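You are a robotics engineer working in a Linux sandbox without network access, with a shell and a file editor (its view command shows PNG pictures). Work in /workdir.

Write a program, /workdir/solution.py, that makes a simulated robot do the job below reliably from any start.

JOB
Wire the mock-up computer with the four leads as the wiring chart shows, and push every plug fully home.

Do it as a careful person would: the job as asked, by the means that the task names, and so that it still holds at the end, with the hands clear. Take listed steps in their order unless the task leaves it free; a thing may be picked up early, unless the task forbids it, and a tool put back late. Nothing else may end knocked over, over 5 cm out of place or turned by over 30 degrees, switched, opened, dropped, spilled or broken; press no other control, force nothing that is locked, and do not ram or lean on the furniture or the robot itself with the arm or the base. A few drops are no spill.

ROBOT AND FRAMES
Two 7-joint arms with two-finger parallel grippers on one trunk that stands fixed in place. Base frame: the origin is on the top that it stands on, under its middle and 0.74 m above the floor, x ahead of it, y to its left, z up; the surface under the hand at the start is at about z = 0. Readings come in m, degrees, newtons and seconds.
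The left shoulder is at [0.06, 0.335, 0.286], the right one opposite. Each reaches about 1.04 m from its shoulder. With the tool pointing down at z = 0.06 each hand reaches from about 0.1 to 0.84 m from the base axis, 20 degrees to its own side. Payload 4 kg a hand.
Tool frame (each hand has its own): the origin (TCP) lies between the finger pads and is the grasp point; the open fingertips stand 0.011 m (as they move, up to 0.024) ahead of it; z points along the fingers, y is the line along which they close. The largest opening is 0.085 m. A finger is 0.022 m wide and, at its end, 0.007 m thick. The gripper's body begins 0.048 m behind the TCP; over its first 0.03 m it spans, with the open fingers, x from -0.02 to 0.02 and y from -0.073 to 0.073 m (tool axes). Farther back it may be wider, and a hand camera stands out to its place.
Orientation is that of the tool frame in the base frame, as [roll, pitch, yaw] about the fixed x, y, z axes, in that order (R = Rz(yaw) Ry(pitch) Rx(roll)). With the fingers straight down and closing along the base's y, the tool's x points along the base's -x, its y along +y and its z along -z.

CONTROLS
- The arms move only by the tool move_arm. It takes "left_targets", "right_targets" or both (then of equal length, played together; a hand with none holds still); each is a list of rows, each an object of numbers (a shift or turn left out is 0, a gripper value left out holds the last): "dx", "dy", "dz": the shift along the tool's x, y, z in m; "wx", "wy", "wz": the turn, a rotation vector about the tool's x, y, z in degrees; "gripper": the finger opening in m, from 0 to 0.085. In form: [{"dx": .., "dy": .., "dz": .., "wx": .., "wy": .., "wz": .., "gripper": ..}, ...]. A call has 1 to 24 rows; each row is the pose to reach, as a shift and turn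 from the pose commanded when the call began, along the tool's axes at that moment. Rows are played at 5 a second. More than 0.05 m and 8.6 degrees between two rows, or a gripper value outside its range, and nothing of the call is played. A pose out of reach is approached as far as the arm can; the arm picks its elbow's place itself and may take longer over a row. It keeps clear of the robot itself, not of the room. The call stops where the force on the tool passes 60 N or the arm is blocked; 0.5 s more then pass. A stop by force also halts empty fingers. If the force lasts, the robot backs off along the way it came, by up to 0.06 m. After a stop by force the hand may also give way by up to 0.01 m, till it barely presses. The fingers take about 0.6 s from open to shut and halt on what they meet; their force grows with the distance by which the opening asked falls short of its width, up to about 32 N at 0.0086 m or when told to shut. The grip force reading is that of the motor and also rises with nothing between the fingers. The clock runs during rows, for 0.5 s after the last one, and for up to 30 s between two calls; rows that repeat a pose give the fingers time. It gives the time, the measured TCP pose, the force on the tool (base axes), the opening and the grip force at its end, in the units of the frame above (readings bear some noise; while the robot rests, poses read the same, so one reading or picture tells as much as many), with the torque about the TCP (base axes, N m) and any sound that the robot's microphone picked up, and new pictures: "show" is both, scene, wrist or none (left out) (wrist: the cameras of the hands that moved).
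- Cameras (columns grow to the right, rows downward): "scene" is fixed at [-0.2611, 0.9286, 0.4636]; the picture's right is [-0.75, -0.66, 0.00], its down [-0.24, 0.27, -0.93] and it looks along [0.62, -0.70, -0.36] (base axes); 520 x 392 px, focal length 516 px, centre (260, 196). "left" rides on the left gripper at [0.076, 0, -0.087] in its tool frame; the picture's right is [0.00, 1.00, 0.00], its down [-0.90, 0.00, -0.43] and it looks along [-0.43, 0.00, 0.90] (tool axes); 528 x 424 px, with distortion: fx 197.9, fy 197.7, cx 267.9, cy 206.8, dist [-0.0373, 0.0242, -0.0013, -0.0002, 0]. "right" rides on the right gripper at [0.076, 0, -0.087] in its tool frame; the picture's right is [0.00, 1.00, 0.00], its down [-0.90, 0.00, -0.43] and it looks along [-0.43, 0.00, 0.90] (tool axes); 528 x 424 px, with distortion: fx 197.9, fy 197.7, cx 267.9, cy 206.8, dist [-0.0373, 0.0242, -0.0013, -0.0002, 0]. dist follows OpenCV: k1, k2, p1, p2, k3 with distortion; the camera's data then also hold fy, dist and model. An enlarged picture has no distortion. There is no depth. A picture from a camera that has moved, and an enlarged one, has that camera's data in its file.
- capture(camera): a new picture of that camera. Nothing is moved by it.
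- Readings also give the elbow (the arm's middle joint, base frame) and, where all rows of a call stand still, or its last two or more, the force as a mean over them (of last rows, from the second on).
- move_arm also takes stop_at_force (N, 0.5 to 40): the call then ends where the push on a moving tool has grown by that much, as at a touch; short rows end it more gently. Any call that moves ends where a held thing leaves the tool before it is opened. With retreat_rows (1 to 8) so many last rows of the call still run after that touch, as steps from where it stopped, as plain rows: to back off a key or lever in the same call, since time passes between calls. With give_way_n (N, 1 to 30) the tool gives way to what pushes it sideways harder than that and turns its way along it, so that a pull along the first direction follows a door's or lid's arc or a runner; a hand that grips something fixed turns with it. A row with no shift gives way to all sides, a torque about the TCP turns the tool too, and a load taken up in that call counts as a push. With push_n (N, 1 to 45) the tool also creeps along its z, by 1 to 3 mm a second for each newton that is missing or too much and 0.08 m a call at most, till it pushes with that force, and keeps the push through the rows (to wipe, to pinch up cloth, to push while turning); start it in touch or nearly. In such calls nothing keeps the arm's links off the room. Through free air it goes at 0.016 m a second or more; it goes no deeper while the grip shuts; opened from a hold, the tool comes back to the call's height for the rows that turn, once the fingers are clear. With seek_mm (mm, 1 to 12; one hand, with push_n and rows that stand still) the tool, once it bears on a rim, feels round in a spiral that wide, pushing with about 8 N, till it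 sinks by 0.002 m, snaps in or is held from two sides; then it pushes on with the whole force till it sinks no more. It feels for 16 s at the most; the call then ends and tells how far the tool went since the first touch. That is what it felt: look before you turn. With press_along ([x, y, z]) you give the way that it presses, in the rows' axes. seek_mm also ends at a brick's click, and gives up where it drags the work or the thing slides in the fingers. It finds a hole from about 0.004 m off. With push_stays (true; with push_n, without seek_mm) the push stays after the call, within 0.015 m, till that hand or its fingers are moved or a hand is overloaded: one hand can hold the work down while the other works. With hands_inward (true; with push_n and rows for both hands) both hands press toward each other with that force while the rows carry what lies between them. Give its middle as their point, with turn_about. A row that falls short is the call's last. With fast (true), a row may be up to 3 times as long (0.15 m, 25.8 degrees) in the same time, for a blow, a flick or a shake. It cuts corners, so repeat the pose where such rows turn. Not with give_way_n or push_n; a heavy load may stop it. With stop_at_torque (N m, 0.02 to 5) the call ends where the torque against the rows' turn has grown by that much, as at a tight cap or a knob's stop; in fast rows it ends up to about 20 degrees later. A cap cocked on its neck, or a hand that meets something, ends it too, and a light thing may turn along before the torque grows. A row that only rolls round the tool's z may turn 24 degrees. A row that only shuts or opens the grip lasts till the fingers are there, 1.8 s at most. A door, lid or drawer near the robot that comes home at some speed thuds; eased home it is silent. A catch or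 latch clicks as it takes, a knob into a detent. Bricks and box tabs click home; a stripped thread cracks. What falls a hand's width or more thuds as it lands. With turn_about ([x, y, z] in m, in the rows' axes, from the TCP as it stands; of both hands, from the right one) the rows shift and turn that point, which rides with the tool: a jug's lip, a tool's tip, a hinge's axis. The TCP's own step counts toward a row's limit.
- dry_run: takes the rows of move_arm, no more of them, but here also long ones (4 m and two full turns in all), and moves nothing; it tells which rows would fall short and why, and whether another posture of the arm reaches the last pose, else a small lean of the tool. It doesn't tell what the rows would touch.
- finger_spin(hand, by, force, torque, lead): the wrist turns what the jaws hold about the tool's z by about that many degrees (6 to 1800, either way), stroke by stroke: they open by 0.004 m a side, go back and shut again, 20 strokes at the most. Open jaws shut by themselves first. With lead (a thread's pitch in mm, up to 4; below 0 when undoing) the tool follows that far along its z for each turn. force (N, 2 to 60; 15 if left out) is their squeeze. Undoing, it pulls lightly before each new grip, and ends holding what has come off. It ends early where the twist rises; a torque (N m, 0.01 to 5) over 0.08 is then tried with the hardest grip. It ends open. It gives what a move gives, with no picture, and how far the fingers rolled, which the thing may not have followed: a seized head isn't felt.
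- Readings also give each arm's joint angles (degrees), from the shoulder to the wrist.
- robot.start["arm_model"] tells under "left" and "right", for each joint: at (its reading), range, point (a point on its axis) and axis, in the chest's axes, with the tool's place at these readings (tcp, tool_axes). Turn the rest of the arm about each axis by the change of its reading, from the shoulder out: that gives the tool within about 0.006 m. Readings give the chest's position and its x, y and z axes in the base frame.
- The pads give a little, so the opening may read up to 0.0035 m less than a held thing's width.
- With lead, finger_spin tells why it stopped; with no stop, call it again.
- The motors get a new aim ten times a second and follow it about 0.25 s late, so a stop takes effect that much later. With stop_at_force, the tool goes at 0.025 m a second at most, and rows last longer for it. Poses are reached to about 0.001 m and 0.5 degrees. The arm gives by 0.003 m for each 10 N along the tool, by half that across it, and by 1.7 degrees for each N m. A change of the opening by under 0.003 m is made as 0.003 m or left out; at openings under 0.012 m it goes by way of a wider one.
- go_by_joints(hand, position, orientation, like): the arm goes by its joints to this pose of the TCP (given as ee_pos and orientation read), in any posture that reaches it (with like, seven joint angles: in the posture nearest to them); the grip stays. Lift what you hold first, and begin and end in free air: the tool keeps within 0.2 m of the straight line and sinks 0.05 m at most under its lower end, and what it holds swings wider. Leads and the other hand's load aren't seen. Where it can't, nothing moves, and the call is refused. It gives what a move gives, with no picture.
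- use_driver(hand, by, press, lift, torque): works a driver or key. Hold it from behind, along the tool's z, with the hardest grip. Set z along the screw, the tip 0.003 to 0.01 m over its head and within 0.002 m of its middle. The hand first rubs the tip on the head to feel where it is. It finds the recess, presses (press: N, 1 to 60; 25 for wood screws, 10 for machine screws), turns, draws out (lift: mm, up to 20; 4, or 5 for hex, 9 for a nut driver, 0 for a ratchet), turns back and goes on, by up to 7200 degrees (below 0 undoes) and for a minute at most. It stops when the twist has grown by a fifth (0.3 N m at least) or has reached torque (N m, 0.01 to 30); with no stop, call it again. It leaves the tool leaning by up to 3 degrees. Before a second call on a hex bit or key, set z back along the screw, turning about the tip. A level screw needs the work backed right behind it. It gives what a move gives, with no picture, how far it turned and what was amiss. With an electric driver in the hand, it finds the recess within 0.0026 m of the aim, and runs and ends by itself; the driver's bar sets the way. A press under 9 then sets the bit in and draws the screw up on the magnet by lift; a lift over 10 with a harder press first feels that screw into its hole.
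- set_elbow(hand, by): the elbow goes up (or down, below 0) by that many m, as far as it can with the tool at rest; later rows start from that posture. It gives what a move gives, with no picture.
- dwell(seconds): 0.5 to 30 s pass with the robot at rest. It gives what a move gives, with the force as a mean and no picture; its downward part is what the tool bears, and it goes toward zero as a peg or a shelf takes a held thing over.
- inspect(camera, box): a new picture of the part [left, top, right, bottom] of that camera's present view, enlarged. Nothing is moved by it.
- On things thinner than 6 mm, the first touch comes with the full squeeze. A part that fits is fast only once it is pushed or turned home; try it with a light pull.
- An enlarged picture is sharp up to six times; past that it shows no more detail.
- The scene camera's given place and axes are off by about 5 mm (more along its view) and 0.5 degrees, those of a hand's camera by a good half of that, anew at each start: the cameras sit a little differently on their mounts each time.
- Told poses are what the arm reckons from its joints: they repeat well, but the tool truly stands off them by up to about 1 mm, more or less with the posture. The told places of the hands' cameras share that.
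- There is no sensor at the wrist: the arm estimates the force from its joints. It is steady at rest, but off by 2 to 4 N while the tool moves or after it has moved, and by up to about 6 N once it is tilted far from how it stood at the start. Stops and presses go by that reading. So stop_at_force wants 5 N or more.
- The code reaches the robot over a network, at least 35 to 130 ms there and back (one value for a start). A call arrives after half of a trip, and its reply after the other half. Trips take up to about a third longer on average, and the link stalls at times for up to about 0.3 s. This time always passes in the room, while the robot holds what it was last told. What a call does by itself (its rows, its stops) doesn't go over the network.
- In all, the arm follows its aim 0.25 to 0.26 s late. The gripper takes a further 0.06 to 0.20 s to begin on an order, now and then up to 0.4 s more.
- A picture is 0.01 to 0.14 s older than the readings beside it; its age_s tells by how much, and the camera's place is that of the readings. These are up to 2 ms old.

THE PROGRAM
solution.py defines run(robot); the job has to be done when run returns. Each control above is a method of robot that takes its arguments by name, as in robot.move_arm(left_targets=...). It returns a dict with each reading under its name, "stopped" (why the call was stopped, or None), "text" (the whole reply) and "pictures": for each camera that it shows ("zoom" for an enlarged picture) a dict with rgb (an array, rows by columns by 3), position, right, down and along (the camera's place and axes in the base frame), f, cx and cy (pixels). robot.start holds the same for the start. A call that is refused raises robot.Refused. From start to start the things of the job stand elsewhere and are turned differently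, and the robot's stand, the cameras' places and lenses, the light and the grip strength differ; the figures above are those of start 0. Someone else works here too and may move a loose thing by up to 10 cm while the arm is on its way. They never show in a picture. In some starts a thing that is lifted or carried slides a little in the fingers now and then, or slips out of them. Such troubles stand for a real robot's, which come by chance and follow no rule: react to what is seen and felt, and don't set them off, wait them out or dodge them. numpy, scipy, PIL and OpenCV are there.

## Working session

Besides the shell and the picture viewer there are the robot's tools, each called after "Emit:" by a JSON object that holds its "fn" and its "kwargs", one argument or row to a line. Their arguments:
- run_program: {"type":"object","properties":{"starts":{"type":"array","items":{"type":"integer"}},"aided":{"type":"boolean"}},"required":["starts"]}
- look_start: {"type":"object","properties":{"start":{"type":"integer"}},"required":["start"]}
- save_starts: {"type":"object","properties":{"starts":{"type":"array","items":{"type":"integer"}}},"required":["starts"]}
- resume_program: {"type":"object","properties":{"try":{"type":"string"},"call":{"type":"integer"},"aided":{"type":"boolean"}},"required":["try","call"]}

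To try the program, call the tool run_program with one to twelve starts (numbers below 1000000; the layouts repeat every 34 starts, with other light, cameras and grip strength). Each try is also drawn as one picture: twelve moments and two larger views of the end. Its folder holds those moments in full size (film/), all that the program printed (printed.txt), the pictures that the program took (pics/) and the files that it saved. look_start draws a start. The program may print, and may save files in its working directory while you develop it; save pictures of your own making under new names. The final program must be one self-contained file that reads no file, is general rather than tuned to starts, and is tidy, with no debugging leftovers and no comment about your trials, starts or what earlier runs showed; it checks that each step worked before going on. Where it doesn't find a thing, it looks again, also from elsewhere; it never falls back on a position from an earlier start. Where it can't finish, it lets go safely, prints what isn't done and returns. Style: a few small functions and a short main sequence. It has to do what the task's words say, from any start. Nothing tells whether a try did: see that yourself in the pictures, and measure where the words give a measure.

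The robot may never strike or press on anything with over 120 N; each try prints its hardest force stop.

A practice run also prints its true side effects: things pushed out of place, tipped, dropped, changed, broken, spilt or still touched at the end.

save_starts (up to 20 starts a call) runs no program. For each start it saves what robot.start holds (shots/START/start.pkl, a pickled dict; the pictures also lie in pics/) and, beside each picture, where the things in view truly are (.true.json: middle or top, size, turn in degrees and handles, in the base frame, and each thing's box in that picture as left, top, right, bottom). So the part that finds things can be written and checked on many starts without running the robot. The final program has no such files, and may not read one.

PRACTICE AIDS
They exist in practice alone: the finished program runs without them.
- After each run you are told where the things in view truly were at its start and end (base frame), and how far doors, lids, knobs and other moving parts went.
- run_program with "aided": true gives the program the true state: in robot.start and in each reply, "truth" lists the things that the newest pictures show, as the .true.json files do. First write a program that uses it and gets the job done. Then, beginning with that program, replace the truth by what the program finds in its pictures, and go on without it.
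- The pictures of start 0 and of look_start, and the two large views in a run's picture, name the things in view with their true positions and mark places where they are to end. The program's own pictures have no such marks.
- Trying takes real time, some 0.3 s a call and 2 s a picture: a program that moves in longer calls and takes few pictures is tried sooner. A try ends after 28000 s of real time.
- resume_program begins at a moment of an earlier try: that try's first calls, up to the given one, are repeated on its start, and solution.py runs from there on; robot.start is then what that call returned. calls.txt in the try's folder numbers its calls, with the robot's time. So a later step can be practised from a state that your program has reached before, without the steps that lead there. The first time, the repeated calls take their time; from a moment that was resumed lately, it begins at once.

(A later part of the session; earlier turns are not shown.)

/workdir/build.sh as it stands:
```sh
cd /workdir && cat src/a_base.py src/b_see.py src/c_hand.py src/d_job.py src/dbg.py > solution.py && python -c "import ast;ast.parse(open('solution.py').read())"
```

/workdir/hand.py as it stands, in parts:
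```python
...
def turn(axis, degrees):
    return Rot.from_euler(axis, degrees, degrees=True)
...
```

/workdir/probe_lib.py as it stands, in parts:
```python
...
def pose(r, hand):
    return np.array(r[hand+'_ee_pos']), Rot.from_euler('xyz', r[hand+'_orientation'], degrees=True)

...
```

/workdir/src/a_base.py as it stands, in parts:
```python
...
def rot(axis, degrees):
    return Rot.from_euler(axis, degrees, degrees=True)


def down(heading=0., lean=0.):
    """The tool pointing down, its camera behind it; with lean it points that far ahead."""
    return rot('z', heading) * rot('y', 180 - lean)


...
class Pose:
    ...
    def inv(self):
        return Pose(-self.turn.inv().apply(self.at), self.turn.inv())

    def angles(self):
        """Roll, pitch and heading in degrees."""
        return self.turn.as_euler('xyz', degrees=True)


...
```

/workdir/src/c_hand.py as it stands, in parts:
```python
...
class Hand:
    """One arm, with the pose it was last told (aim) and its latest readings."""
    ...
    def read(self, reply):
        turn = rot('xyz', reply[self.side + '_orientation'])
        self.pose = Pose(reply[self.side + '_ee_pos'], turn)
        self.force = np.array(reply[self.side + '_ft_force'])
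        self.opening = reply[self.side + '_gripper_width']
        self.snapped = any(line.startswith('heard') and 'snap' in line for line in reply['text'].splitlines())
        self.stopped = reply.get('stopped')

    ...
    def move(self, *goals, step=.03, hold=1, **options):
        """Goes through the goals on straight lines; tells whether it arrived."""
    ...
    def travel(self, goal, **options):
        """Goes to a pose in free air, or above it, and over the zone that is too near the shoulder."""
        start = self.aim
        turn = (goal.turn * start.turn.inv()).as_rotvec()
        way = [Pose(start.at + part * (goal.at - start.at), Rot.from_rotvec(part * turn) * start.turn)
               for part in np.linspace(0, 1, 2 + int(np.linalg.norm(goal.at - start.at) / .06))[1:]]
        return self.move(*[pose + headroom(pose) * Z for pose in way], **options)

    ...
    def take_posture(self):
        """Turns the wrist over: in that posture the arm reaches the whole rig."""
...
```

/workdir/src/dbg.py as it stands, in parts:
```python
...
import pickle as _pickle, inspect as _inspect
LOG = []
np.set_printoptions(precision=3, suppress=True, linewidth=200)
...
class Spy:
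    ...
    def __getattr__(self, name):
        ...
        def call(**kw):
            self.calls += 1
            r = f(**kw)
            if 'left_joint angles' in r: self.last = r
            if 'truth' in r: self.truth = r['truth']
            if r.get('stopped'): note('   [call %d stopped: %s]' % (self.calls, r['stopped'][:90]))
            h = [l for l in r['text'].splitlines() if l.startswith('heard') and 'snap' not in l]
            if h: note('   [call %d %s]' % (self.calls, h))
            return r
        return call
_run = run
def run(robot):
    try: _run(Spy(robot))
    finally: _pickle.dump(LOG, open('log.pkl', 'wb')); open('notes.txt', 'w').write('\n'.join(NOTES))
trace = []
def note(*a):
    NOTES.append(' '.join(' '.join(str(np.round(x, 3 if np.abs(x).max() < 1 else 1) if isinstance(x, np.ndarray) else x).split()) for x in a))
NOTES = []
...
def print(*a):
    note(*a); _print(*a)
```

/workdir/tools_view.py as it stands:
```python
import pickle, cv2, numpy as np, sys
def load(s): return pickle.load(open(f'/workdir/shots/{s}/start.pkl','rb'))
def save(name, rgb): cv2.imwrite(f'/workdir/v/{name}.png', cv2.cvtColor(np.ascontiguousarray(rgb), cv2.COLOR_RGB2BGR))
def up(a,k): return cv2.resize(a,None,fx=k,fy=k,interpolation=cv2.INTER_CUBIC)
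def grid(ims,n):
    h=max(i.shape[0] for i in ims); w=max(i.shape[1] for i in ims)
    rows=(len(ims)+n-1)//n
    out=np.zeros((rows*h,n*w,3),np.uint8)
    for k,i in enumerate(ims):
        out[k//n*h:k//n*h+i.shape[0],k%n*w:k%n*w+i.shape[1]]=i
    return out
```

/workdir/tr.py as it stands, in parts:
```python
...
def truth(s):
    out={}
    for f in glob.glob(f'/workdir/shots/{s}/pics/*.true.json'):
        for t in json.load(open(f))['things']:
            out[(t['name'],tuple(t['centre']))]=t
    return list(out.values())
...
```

View /workdir/runs/013_start25/film.png

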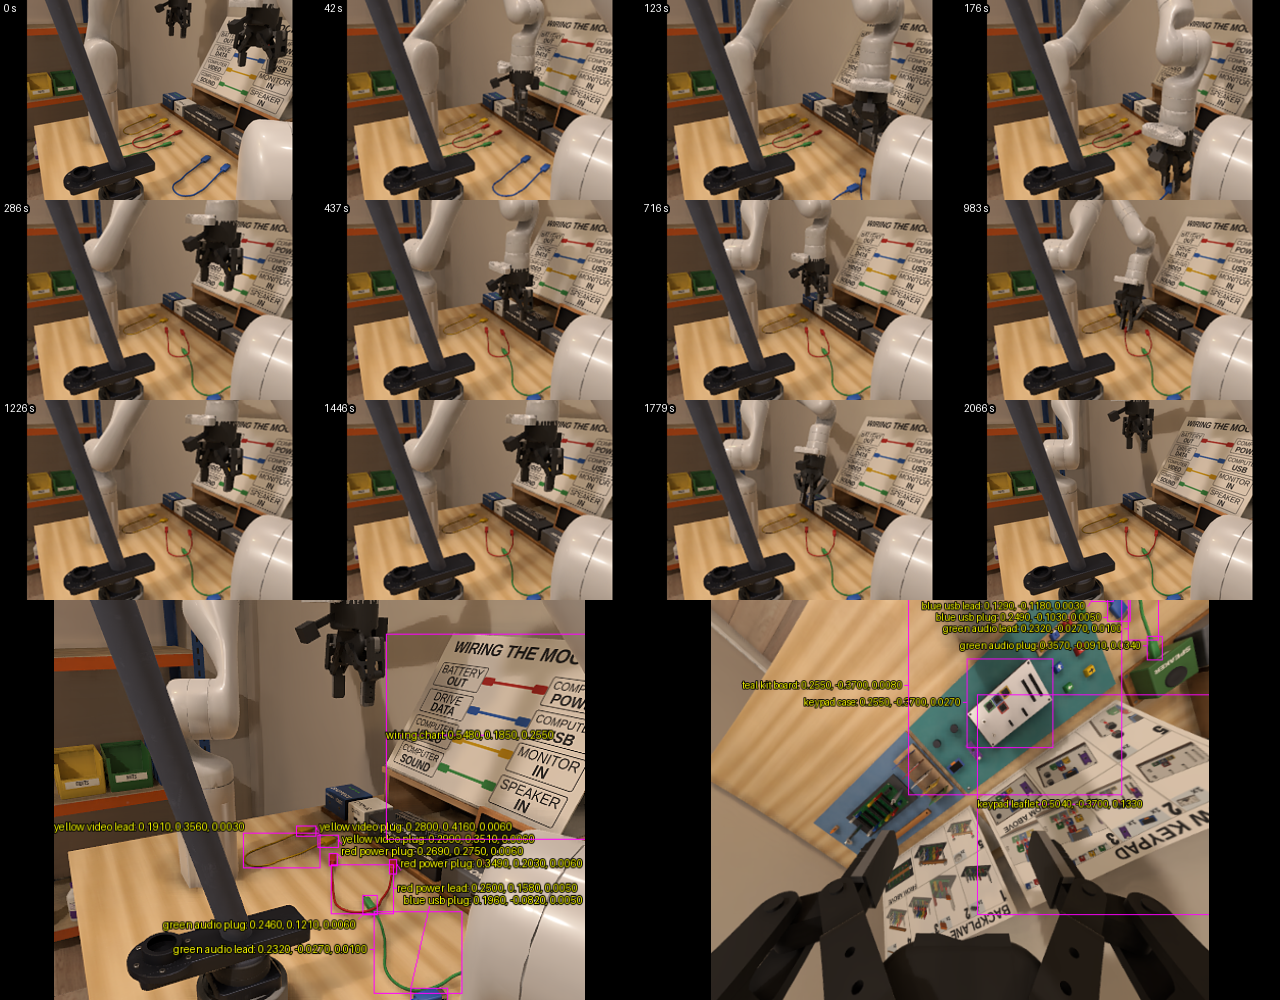

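```bash
cd /workdir && cat kin.py; grep -n "^==\|grasp\|aside\|Trying" runs/013_start25/notes.txt | sed -n 50,110p | cut -c1-140
```

```text
import numpy as np
from scipy.spatial.transform import Rotation as Rot
from tools_view import load
S=load(0)
def down(yaw=0., lean=0.):
    return Rot.from_euler('z', yaw, degrees=True)*Rot.from_euler('y', 180-lean, degrees=True)
class Kin:
    def __init__(s,start,hand):
        m=start['arm_model'][hand]; c=np.array(start['chest position'])
        s.q0=np.array(m['at']); s.pt=np.array(m['point'])+c; s.ax=np.array(m['axis']); s.ax/=np.linalg.norm(s.ax,axis=1)[:,None]
        s.tcp=np.array(m['tcp'])+c; s.R0=Rot.from_matrix(np.array(m['tool_axes']).T).as_matrix(); s.lim=np.array(m['range'])
    def fk(s,q):
        R=np.eye(3); t=np.zeros(3); P=[];A=[]
        for i in range(7):
            P.append(R@s.pt[i]+t); A.append(R@s.ax[i])
            Ri=Rot.from_rotvec(s.ax[i]*(q[i]-s.q0[i]),degrees=True).as_matrix()
            t=R@(s.pt[i]-Ri@s.pt[i])+t; R=R@Ri
        return R@s.tcp+t,R@s.R0,np.array(P),np.array(A)
    def ik(s,p,R,q,fix=None):
        q=np.array(q,float); R=R.as_matrix()
        for it in range(80):
            x,Q,P,A=s.fk(q)
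            e=np.r_[p-x,0.3*Rot.from_matrix(R@Q.T).as_rotvec()]
            if np.linalg.norm(e)<1e-5: break
            J=np.r_[np.cross(A,x-P).T,0.3*A.T]
            if fix is not None: J[:,fix]=0
            d=J.T@np.linalg.solve(J@J.T+1e-5*np.eye(6),e)
            d*=min(1,0.2/np.abs(d).max())
            q+=np.degrees(d)
        return q,np.linalg.norm(e),P[3]
if __name__=='__main__':
    K=Kin(S,'left')
    np.set_printoptions(precision=0,suppress=True,linewidth=200)
    print(K.fk([8.1, -2.7, 19.7, 120.4, 1.1, 62.2, -168.9])[0]*1000)
    for lean in (0,-12):
      for j3 in (0,25):
        print('lean',lean,'j3',j3)
        for p in [(.41,.64),(.41,.335),(.36,.335),(.41,.1),(.41,-.2),(.25,.335),(.22,.45),(.3,.335),(.25,.6),(.25,.1),(.25,-.2)]:
            a=-np.degrees(np.arctan2(p[1]-.33,p[0]-.06))
            q,e,el=K.ik(np.r_[p,.03],down(0,lean),[a,30,j3,110,0,40,-180-a],fix=2)
            print(p,q,round(e,4),el*1000)
213:aside yellow [-0.09 0.23 0.006] 15.995621485042887 0.06
221:== yellow None call 337 t 665.4
223:grasp 2.16 0.021 False [279.6 414.5 28. ] [-180. -8.6 -164.3]
225:aside yellow [-0.09 0.23 0.006] 15.623710052145135 0.06
233:== red BATTERY OUT call 358 t 704.2
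235:grasp 2.48 0.012 False [267.2 272. 29.2] [-180. -25.3 -113.9]
237:aside red [-0.1 0.09 0.006] 30.0 0.06
245:== red BATTERY OUT call 379 t 744.7
247:grasp 2.4 0.012 False [268.4 272. 29.2] [-180. -21.2 -118.2]
249:aside red [-0.1 0.09 0.006] 30.0 0.06
257:== red BATTERY OUT call 400 t 784.3
259:grasp 2.48 0.012 False [269.4 273.5 29.2] [-180. -24.6 -118.3]
261:aside red [-0.1 0.09 0.006] 30.0 0.06
269:== red BATTERY OUT call 421 t 824.3
271:grasp 2.48 0.012 False [268.8 273.5 29. ] [-180. -24.4 -118.6]
273:aside red [-0.1 0.09 0.006] 30.0 0.06
281:== red BATTERY OUT call 442 t 864.4
283:grasp 2.48 0.012 False [268.9 273. 29.4] [-180. -24.4 -119.3]
285:aside red [-0.1 0.09 0.006] 30.0 0.06
293:== red BATTERY OUT call 463 t 905.3
295:grasp 2.4 0.012 False [268.7 272.2 28.8] [-180. -20.5 -119.7]
297:aside red [-0.1 0.09 0.006] 30.0 0.06
305:== red BATTERY OUT call 484 t 947.2
307:grasp 2.4 0.012 False [267.5 272.1 29.2] [-180. -20.5 -119.7]
309:aside red [-0.1 0.09 0.006] 30.0 0.06
317:== red BATTERY OUT call 505 t 990.0
319:grasp 2.4 0.012 False [268.1 272.6 29.2] [-180. -20.4 -119.7]
321:aside red [-0.1 0.09 0.006] 30.0 0.06
329:== red BATTERY OUT call 526 t 1036.0
331:grasp 2.4 0.012 False [268.1 272.7 29. ] [-180. -20.7 -119.9]
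333:aside red [-0.1 0.09 0.006] 30.0 0.06
341:== red BATTERY OUT call 547 t 1082.5
343:grasp 2.4 0.012 False [268.6 273. 29. ] [-180. -20.7 -120. ]
345:aside red [-0.1 0.09 0.006] 30.0 0.06
353:== red BATTERY OUT call 568 t 1132.1
355:grasp 2.4 0.012 False [267.5 273.7 28.9] [-180. -20.6 -119.5]
357:aside red [-0.1 0.09 0.006] 30.0 0.06
365:== red BATTERY OUT call 589 t 1182.0
367:grasp 2.4 0.012 False [268.2 272.6 29.2] [-180. -20.9 -120.6]
369:aside red [-0.1 0.09 0.006] 30.0 0.06
377:== red BATTERY OUT call 610 t 1226.1
379:grasp 2.4 0.012 False [268.2 273. 28.1] [-180. -20.3 -120.1]
381:aside red [-0.1 0.09 0.006] 30.0 0.06
389:== red BATTERY OUT call 631 t 1269.8
391:grasp 2.4 0.012 False [267.7 273.3 29.4] [-180. -20.8 -120.8]
393:aside red [-0.1 0.09 0.006] 30.0 0.06
401:== red BATTERY OUT call 652 t 1314.0
403:grasp 2.4 0.012 False [268.1 272.8 28.5] [-180. -20.9 -121.5]
405:aside red [-0.1 0.09 0.006] 30.0 0.06
413:== red BATTERY OUT call 673 t 1358.0
415:grasp 2.4 0.012 False [268.1 273.3 29. ] [-180. -20.1 -120.7]
417:aside red [-0.1 0.09 0.006] 30.0 0.06
425:== red BATTERY OUT call 694 t 1401.9
427:grasp 2.4 0.012 False [268.7 274.2 28.5] [-180. -20.2 -120.6]
429:aside red [-0.1 0.09 0.006] 30.0 0.06
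437:== red BATTERY OUT call 715 t 1446.5
439:grasp 2.4 0.012 False [268.6 273.1 28.5] [ 180. -19.9 -121.2]
441:aside red [-0.1 0.09 0.006] 30.0 0.06
449:== red BATTERY OUT call 736 t 1492.5
451:grasp 2.4 0.012 False [268.5 272.6 28.8] [-180. -20.7 -121.4]
453:aside red [-0.1 0.09 0.006] 30.0 0.06
```

```bash
cd /workdir && grep -rh -i "dry\|would\|fall" runs/*/printed.txt | cut -c1-400 | sort | uniq -c | sort -rn | head -20; python - <<'E'
import json,glob,numpy as np
rows=[]
for s in range(34):
    f=glob.glob(f'shots/{s}/**/*.true.json',recursive=True)
    T={}
    for p in f:
        d=json.load(open(p))
        for t in (d if isinstance(d,list) else d.get('things',[])):
            T.setdefault(t['name'],[]).append(t)
    c=T['wiring chart'][0]['middle']
    rows.append((round(c[0]-.178,2),round(c[1],3),s))
for r in sorted(rows): print(r,end=' ')
E
```

```text
Traceback (most recent call last):
  File "<stdin>", line 10, in <module>
KeyError: 'middle'
```

```bash
cd /workdir && cat tr.py; cat tools_view.py; ls shots/0 shots/0/*; head -c 600 shots/0/pics/*scene.true.json; grep -l dry_run runs/*/solution.py *.py src/*.py
```

```text
import json,glob
def truth(s):
    out={}
    for f in glob.glob(f'/workdir/shots/{s}/pics/*.true.json'):
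        for t in json.load(open(f))['things']:
            out[(t['name'],tuple(t['centre']))]=t
    return list(out.values())
if __name__=='__main__':
  from tools_view import *
  for s in range(17):
    T=truth(s); S=load(s)
    print(s,S['left_ee_pos'],S['right_ee_pos'],[ (t['centre'],t['yaw']) for t in T if 'chart' in t['name']], 'chest',S['chest position'], 'sh', S['arm_model']['left']['point'][1])
    for c in ['yellow','red','green','blue']:
        print('    ',c,[(t['centre'],t['yaw'],t['tilt']) for t in T if 'plug' in t['name'] and c in t['name']])
    names=set(t['name'] for t in T)
  print(names)
import pickle, cv2, numpy as np, sys
def load(s): return pickle.load(open(f'/workdir/shots/{s}/start.pkl','rb'))
def save(name, rgb): cv2.imwrite(f'/workdir/v/{name}.png', cv2.cvtColor(np.ascontiguousarray(rgb), cv2.COLOR_RGB2BGR))
def up(a,k): return cv2.resize(a,None,fx=k,fy=k,interpolation=cv2.INTER_CUBIC)
def grid(ims,n):
    h=max(i.shape[0] for i in ims); w=max(i.shape[1] for i in ims)
    rows=(len(ims)+n-1)//n
    out=np.zeros((rows*h,n*w,3),np.uint8)
    for k,i in enumerate(ims):
        out[k//n*h:k//n*h+i.shape[0],k%n*w:k%n*w+i.shape[1]]=i
    return out
shots/0/start.pkl

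shots/0:
pics
start.pkl

shots/0/pics:
000_left.json
000_left.png
000_left.true.json
000_right.json
000_right.png
000_right.true.json
000_scene.json
000_scene.png
000_scene.true.json
{"time_s": 0.0, "things": [{"name": "yellow video lead", "centre": [0.269, 0.594, 0.003], "corners": [[0.348, 0.562, 0.006], [0.348, 0.626, 0.006], [0.21, 0.612, 0.002], [0.211, 0.571, 0.002]], "top_z": 0.006, "box": [89, 307, 182, 367]}, {"name": "yellow video plug", "centre": [0.371, 0.626, 0.006], "size": [0.021, 0.011, 0.048], "yaw": -90.0, "tilt": 90, "foot_top_z": [0.0, 0.011], "box": [69, 311, 92, 329]}, {"name": "yellow video plug", "centre": [0.371, 0.562, 0.006], "size": [0.021, 0.011, 0.048], "yaw": -90.0, "tilt": 90, "foot_top_z": [0.0, 0.011], "box": [106, 294, 128, 310]}, {"name"
```

```bash
cd /workdir && python - <<'E'
from tr import truth
import numpy as np
rows=[]
for s in range(34):
    T=truth(s)
    c=[t for t in T if 'chart' in t['name']][0]['centre']
    P=[(t['name'][0],t['centre'],t['yaw']) for t in T if 'plug' in t['name']]
    near=[(n,round(float(np.hypot(p[0]-.06,p[1]-.335)),3),round(y+90)) for n,p,y in P if np.hypot(p[0]-.06,p[1]-.335)<.262]
    rows.append((round(c[0]-.178,2),round(c[1],3),s,len(P),near))
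for r in sorted(rows): print(r)
E
```

```text
Traceback (most recent call last):
  File "<stdin>", line 6, in <module>
IndexError: list index out of range
```

```bash
cd /workdir && python - <<'E'
from tr import truth
import numpy as np
rows=[]
for s in range(34):
    T=truth(s)
    c=([t['centre'] for t in T if 'chart' in t['name']]+[[0.178,0]])[0]
    P=[(t['name'][0],t['centre'],t['yaw']) for t in T if 'plug' in t['name']]
    near=[(n,round(float(np.hypot(p[0]-.06,p[1]-.335)),3),round(y+90)) for n,p,y in P if np.hypot(p[0]-.06,p[1]-.335)<.262]
    rows.append((round(c[0]-.178,2),round(c[1],3),s,len(P),near))
for r in sorted(rows): print(r)
E
```

```text
(0.0, 0, 4, 8, [])
(0.37, 0.185, 25, 8, [('y', 0.231, 19), ('y', 0.24, 19), ('r', 0.223, 13), ('r', 0.255, 13), ('g', 0.184, 0), ('g', 0.222, 0)])
(0.37, 0.335, 15, 8, [('y', 0.224, -22), ('g', 0.259, 4)])
(0.42, 0.025, 33, 8, [])
(0.42, 0.035, 2, 8, [('y', 0.225, 35)])
(0.42, 0.035, 3, 8, [('y', 0.208, 38), ('y', 0.262, 38)])
(0.42, 0.035, 5, 8, [('y', 0.256, 1)])
(0.42, 0.035, 12, 8, [])
(0.42, 0.035, 13, 8, [])
(0.42, 0.035, 17, 8, [('y', 0.225, 11)])
(0.42, 0.035, 18, 8, [])
(0.42, 0.035, 20, 8, [])
(0.42, 0.035, 22, 8, [('y', 0.22, 35)])
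(0.42, 0.035, 23, 8, [])
(0.42, 0.035, 24, 8, [('y', 0.219, 37)])
(0.42, 0.035, 26, 8, [])
(0.42, 0.035, 28, 8, [('y', 0.242, -29), ('y', 0.238, -29)])
(0.42, 0.035, 30, 8, [])
(0.42, 0.035, 31, 8, [('y', 0.258, 5)])
(0.42, 0.037, 6, 8, [('y', 0.236, 10)])
(0.42, 0.039, 29, 8, [])
(0.42, 0.042, 16, 8, [])
(0.42, 0.045, 19, 8, [])
(0.42, 0.176, 9, 8, [('y', 0.254, -17), ('y', 0.221, -17), ('r', 0.239, 10)])
(0.42, 0.185, 7, 8, [('y', 0.235, -26), ('y', 0.2, -26)])
(0.42, 0.235, 8, 8, [])
(0.42, 0.235, 10, 8, [])
(0.42, 0.243, 11, 8, [('y', 0.231, 26), ('y', 0.236, 26)])
(0.42, 0.285, 21, 8, [('g', 0.244, -38), ('g', 0.227, -37)])
(0.42, 0.285, 27, 8, [])
(0.42, 0.285, 32, 8, [])
(0.42, 0.335, 1, 8, [('y', 0.25, -41), ('g', 0.222, 19), ('g', 0.254, 19)])
(0.42, 0.385, 0, 8, [('r', 0.259, -26)])
(0.47, 0.185, 14, 8, [])
```

```bash
cd /workdir && cat > src/e5.py <<'E'

def rows_of(hand, poses):
    steps=[hand.aim.inv()*p for p in poses]
    return [dict(zip(('dx','dy','dz','wx','wy','wz'), np.r_[s.at, s.turn.as_rotvec(degrees=True)].tolist())) for s in steps]
def run(robot):
    hand = Hand(robot,'left')
    Hand(robot,'right').move(Pose([.25,-.5,.42],down(-40)))
    hand.take_posture()
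    def go(p,tag):
        ok=hand.travel(p)
        r=robot.last
        print(tag,ok,np.round(hand.pose.at,3),np.round(hand.pose.angles()),r['left_joint angles'], '' if ok else [l for l in r['text'].splitlines() if not l.startswith(('left_','right_','time','chest'))])
    for p in ([.27,.355,.25],[.27,.015,.25],[.30,.15,.113],[.21,.1,.113],[.3,.05,.113]):
        go(Pose(p,down()),'st')
    for h in (0,40,60,76,90,110,130):
        r=robot.dry_run(left_targets=rows_of(hand,[Pose([.2367,.078,.117],down(h)),Pose([.2367,.078,.027],down(h))]))
        print(h,{k:v for k,v in r.items() if k not in('pictures',)})
    for h in (0,40,60,76,90,110,130):
        go(Pose([.2367,.078,.117],down(h)),h)
E
cat src/a_base.py src/b_see.py src/c_hand.py src/d_job.py src/e5.py src/dbg.py > solution.py
```

```text
(no output)
```

Emit:
{"fn": "run_program", "kwargs": {
  "starts": [25],
  "aided": true
}}

```text
start 25: the program ran to its end; ended at 40 s after 22 calls; force stops 0; side effects: none; picture: runs/014_start25/film.png
truly, at the start (base frame, m): yellow video lead middle [0.192, 0.348, 0.003]; yellow video plug middle [0.278, 0.411, 0.006], turned -71.0 degrees; yellow video plug middle [0.299, 0.351, 0.006], turned -71.0 degrees; red power lead middle [0.188, 0.244, 0.004]; red power plug middle [0.28, 0.3, 0.006], turned -77.0 degrees; red power plug middle [0.295, 0.237, 0.006], turned -77.0 degrees; green audio lead middle [0.119, 0.216, 0.003]; green audio plug middle [0.223, 0.249, 0.006], turned -90.0 degrees; green audio plug middle [0.223, 0.185, 0.006], turned -90.0 degrees; blue usb lead middle [0.195, -0.006, 0.003]; blue usb plug middle [0.28, 0.059, 0.005], turned -70.0 degrees; blue usb plug middle [0.302, -0.001, 0.005], turned -70.0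 degrees; wiring chart middle [0.548, 0.185, 0.255], turned -90.0 degrees; yellow keycap middle [0.31, -0.19, 0.016], turned -90.0 degrees; red keycap middle [0.26, -0.19, 0.016], turned -90.0 degrees; green key switch middle [0.205, -0.168, 0.019], turned -90.0 degrees
truly, at the end (base frame, m): yellow video lead middle [0.192, 0.348, 0.003]; yellow video plug middle [0.278, 0.411, 0.006], turned -71.0 degrees; yellow video plug middle [0.299, 0.351, 0.006], turned -71.0 degrees; red power lead middle [0.188, 0.244, 0.004]; red power plug middle [0.28, 0.3, 0.006], turned -77.0 degrees; red power plug middle [0.295, 0.237, 0.006], turned -77.0 degrees; green audio lead middle [0.119, 0.216, 0.003]; green audio plug middle [0.223, 0.249, 0.006], turned -90.0 degrees; green audio plug middle [0.223, 0.185, 0.006], turned -90.0 degrees; blue usb lead middle [0.195, -0.006, 0.003]; blue usb plug middle [0.28, 0.059, 0.005], turned -70.0 degrees; blue usb plug middle [0.302, -0.001, 0.005], turned -70.0 degrees; green key switch middle [0.205, -0.168, 0.019], turned -90.0 degrees; red keycap middle [0.26, -0.19, 0.016], turned -90.0 degrees; red key switch middle [0.205, -0.195, 0.019], turned -90.0 degrees; yellow keycap middle [0.31, -0.19, 0.016], turned -90.0 degrees
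2, 0.048], 'yaw': -77.0, 'tilt': 90, 'foot_top_z': [0.0, 0.012]}, {'name': 'green audio lead', 'centre': [0.119, 0.216, 0.003], 'corners': [[0.198, 0.185, 0.006], [0.197, 0.249, 0.006], [0.06, 0.233, 0.002], [0.06, 0.192, 0.002]], 'top_z': 0.006}, {'name': 'green audio plug', 'centre': [0.223, 0.249, 0.006], 'size': [0.011, 0.011, 0.053], 'yaw': -90.0, 'tilt': 90, 'foot_top_z': [0.0, 0.011]}, {'name': 'green audio plug', 'centre': [0.223, 0.185, 0.006], 'size': [0.011, 0.011, 0.053], 'yaw': -90.0, 'tilt': 90, 'foot_top_z': [0.0, 0.011]}, {'name': 'blue usb lead', 'centre': [0.195, -0.006, 0.003], 'corners': [[0.28, -0.009, 0.005], [0.258, 0.051, 0.005], [0.132, -0.005, 0.002], [0.147, -0.042, 0.002]], 'top_z': 0.005}, {'name': 'blue usb plug', 'centre': [0.28, 0.059, 0.005], 'size': [0.017, 0.01, 0.048], 'yaw': -70.0, 'tilt': 90, 'foot_top_z': [0.0, 0.01]}, {'name': 'blue usb plug', 'centre': [0.302, -0.001, 0.005], 'size': [0.017, 0.01, 0.048], 'yaw': -70.0, 'tilt': 90, 'foot_top_z': [0.0, 0.01]}, {'name': 'green key switch', 'centre': [0.205, -0.168, 0.019], 'size': [0.016, 0.016, 0.019], 'yaw': -90.0, 'tilt': 0, 'foot_top_z': [0.01, 0.029]}, {'name': 'yellow keycap', 'centre': [0.31, -0.19, 0.016], 'size': [0.018, 0.018, 0.012], 'yaw': -90.0, 'tilt': 0, 'foot_top_z': [0.01, 0.022]}, {'name': 'red keycap', 'centre': [0.26, -0.19, 0.016], 'size': [0.018, 0.018, 0.012], 'yaw': -90.0, 'tilt': 0, 'foot_top_z': [0.01, 0.022]}, {'name': 'red key switch', 'centre': [0.205, -0.195, 0.019], 'size': [0.016, 0.016, 0.019], 'yaw': -90.0, 'tilt': 0, 'foot_top_z': [0.01, 0.029]}]}
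0 True [0.237 0.078 0.117] [180.   0. 180.] [12.6, 29.8, -57.2, 126.3, -142.1, -43.2, -95.2] 
40 True [0.237 0.078 0.117] [-180.   -0. -140.] [19.6, 24.9, -45.4, 126.6, -151.5, -38.7, -125.3] 
60 True [0.237 0.079 0.117] [-180.   -0. -120.] [23.7, 23.1, -39.6, 126.7, -155.9, -37.4, -140.6] 
76 True [0.237 0.077 0.117] [ 180.    0. -104.] [27.6, 22.2, -34.8, 126.5, -158.8, -37.0, -153.6] 
90 True [0.236 0.078 0.117] [180.   0. -90.] [30.4, 21.4, -30.9, 126.7, -161.5, -36.4, -164.4] 
110 True [0.236 0.078 0.118] [-180.   -0.  -70.] [40.5, 19.1, -18.2, 127.2, -169.4, -34.8, -176.5] 
130 False [0.239 0.079 0.117] [180.  -0. -64.] [46.3, 18.5, -10.0, 127.4, -174.6, -34.4, -176.1] ['left hand out of reach, approached as far as the arm can: row 2 (row 2: joint 5, 7 at its end (1 is at the shoulder); short by 0.002 m and 8.0 degrees)', "left joints allow a turn about the tool's z of: [360.0, 0.0]"]
```

```bash
cd /workdir && sed "s/'truth'.*//" runs/014_start25/printed.txt | cut -c1-900 | head -12
```

```text
st True [0.268 0.355 0.25 ] [-180.   -0. -180.] [-90.1, 34.1, -118.2, 125.1, -149.4, -75.1, -41.7] 
st True [0.27  0.014 0.25 ] [ 180.   -0. -180.] [9.7, 26.4, -66.4, 100.9, -154.5, -70.0, -83.2] 
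st True [0.301 0.15  0.113] [-180.    0. -180.] [-7.0, 30.4, -58.9, 127.9, -139.9, -42.3, -79.8] 
st True [0.21  0.101 0.113] [180.   0. 180.] [12.5, 26.7, -57.8, 132.0, -142.9, -39.3, -97.4] 
st True [0.3   0.05  0.112] [-180.    0. -180.] [11.8, 36.4, -54.5, 116.2, -139.5, -48.3, -90.0] 
0 {'stopped': None, 'text': 'every row is in reach', 'every row is in reach': '', 
40 {'stopped': None, 'text': 'every row is in reach', 'every row is in reach': '', 
60 {'stopped': None, 'text': 'every row is in reach', 'every row is in reach': '', 
76 {'stopped': None, 'text': 'every row is in reach', 'every row is in reach': '', 
90 {'stopped': None, 'text': 'every row is in reach', 'every row is in reach': '', 
110 {'stopped': None, 'text': 'every row is in reach', 'every row is in reach': '', 
130 {'stopped': None, 'text': 'left hand would fall short: row 1, 2 (row 1: joint 5, 7 at its end (1 is at the shoulder); short by 0.008 m and 13.0 degrees; another posture of the arm reaches the last pose)', 'left hand would fall short': 'row 1, 2 (row 1: joint 5, 7 at its end (1 is at the shoulder); short by 0.008 m and 13.0 degrees; another posture of the arm reaches the last pose)', 
```

```bash
cd /workdir && python - <<'E'
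import re
s=open('src/dbg.py').read()
s=s.replace("""            if 'left_joint angles' in r: self.last = r
""","""            if 'left_joint angles' in r:
                self.last = r
                why = [l for l in r['text'].splitlines() if 'out of reach' in l]
                who = '<'.join(f.function for f in _inspect.stack(0)[1:7] if f.function not in ('play', 'move', '<genexpr>', '<listcomp>', 'wire', 'work_on'))[:40]
                MOVES.append('%d %.0f %s %s %s q%s f%s o%.1f %s %s' % (self.calls, r['time'], who, np.round(np.array(r['left_ee_pos']) * 1000).astype(int).tolist(), np.round((rot('xyz', r['left_orientation']) * down().inv()).as_euler('xyz', degrees=True)).astype(int).tolist(), np.round(r['left_joint angles']).astype(int).tolist(), np.round(r['left_ft_force']).astype(int).tolist(), r['left_gripper_width'] * 1000, why[0][58:200] if why else '', r.get('stopped') or ''))
                if why: note('   [call %d %s]' % (self.calls, why[0][58:200]))
                if self.calls > LIMIT: raise SystemExit
""")
s=s.replace("""    try: _run(Spy(robot))
    finally: _pickle.dump(LOG, open('log.pkl', 'wb')); open('notes.txt', 'w').write('\\n'.join(NOTES))""","""    try: _run(Spy(robot))
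    except SystemExit: print('LIMIT')
    finally: _pickle.dump(LOG, open('log.pkl', 'wb')); open('notes.txt', 'w').write('\\n'.join(NOTES)); open('moves.txt', 'w').write('\\n'.join(MOVES))""")
s=s.replace("LOG = []","LOG, MOVES, LIMIT = [], [], 175")
s=s.replace("if 'truth' in r: self.truth = r['truth']","if 'truth' in r and 'plug' in str(r['truth']): self.truth = r['truth']")
open('src/dbg.py','w').write(s)
E
sh build.sh; grep -n "seen" runs/013_start24/notes.txt | sed -n 45,60p; grep -n "call 204" runs/013_start24/notes.txt
```

```text
96:seen red [-0.053 0.092] 0 0.9
97:seen blue [-0.174 -0.175] 0 0.96
98:seen blue [-0.179 -0.21 ] 20 0.93
106:seen yellow [-0.198 0.02 ] 80 0.61
107:seen red [-0.052 0.092] 0 0.95
108:seen red [-0.058 0.156] 10 0.94
109:seen blue [-0.179 -0.21 ] 20 0.95
110:seen blue [-0.175 -0.174] 0 0.68
120:seen red [-0.058 0.155] 10 0.93
121:seen red [-0.054 0.093] 10 0.9
122:seen blue [-0.175 -0.175] 0 0.98
123:seen blue [-0.179 -0.21 ] 20 0.93
133:seen red [-0.048 0.1 ] -40 0.93
134:seen blue [-0.175 -0.174] 0 0.96
135:seen blue [-0.179 -0.21 ] 20 0.93
145:seen blue [-0.175 -0.174] 0 0.97
99:== yellow COMPUTER VIDEO call 204 t 356.0
```

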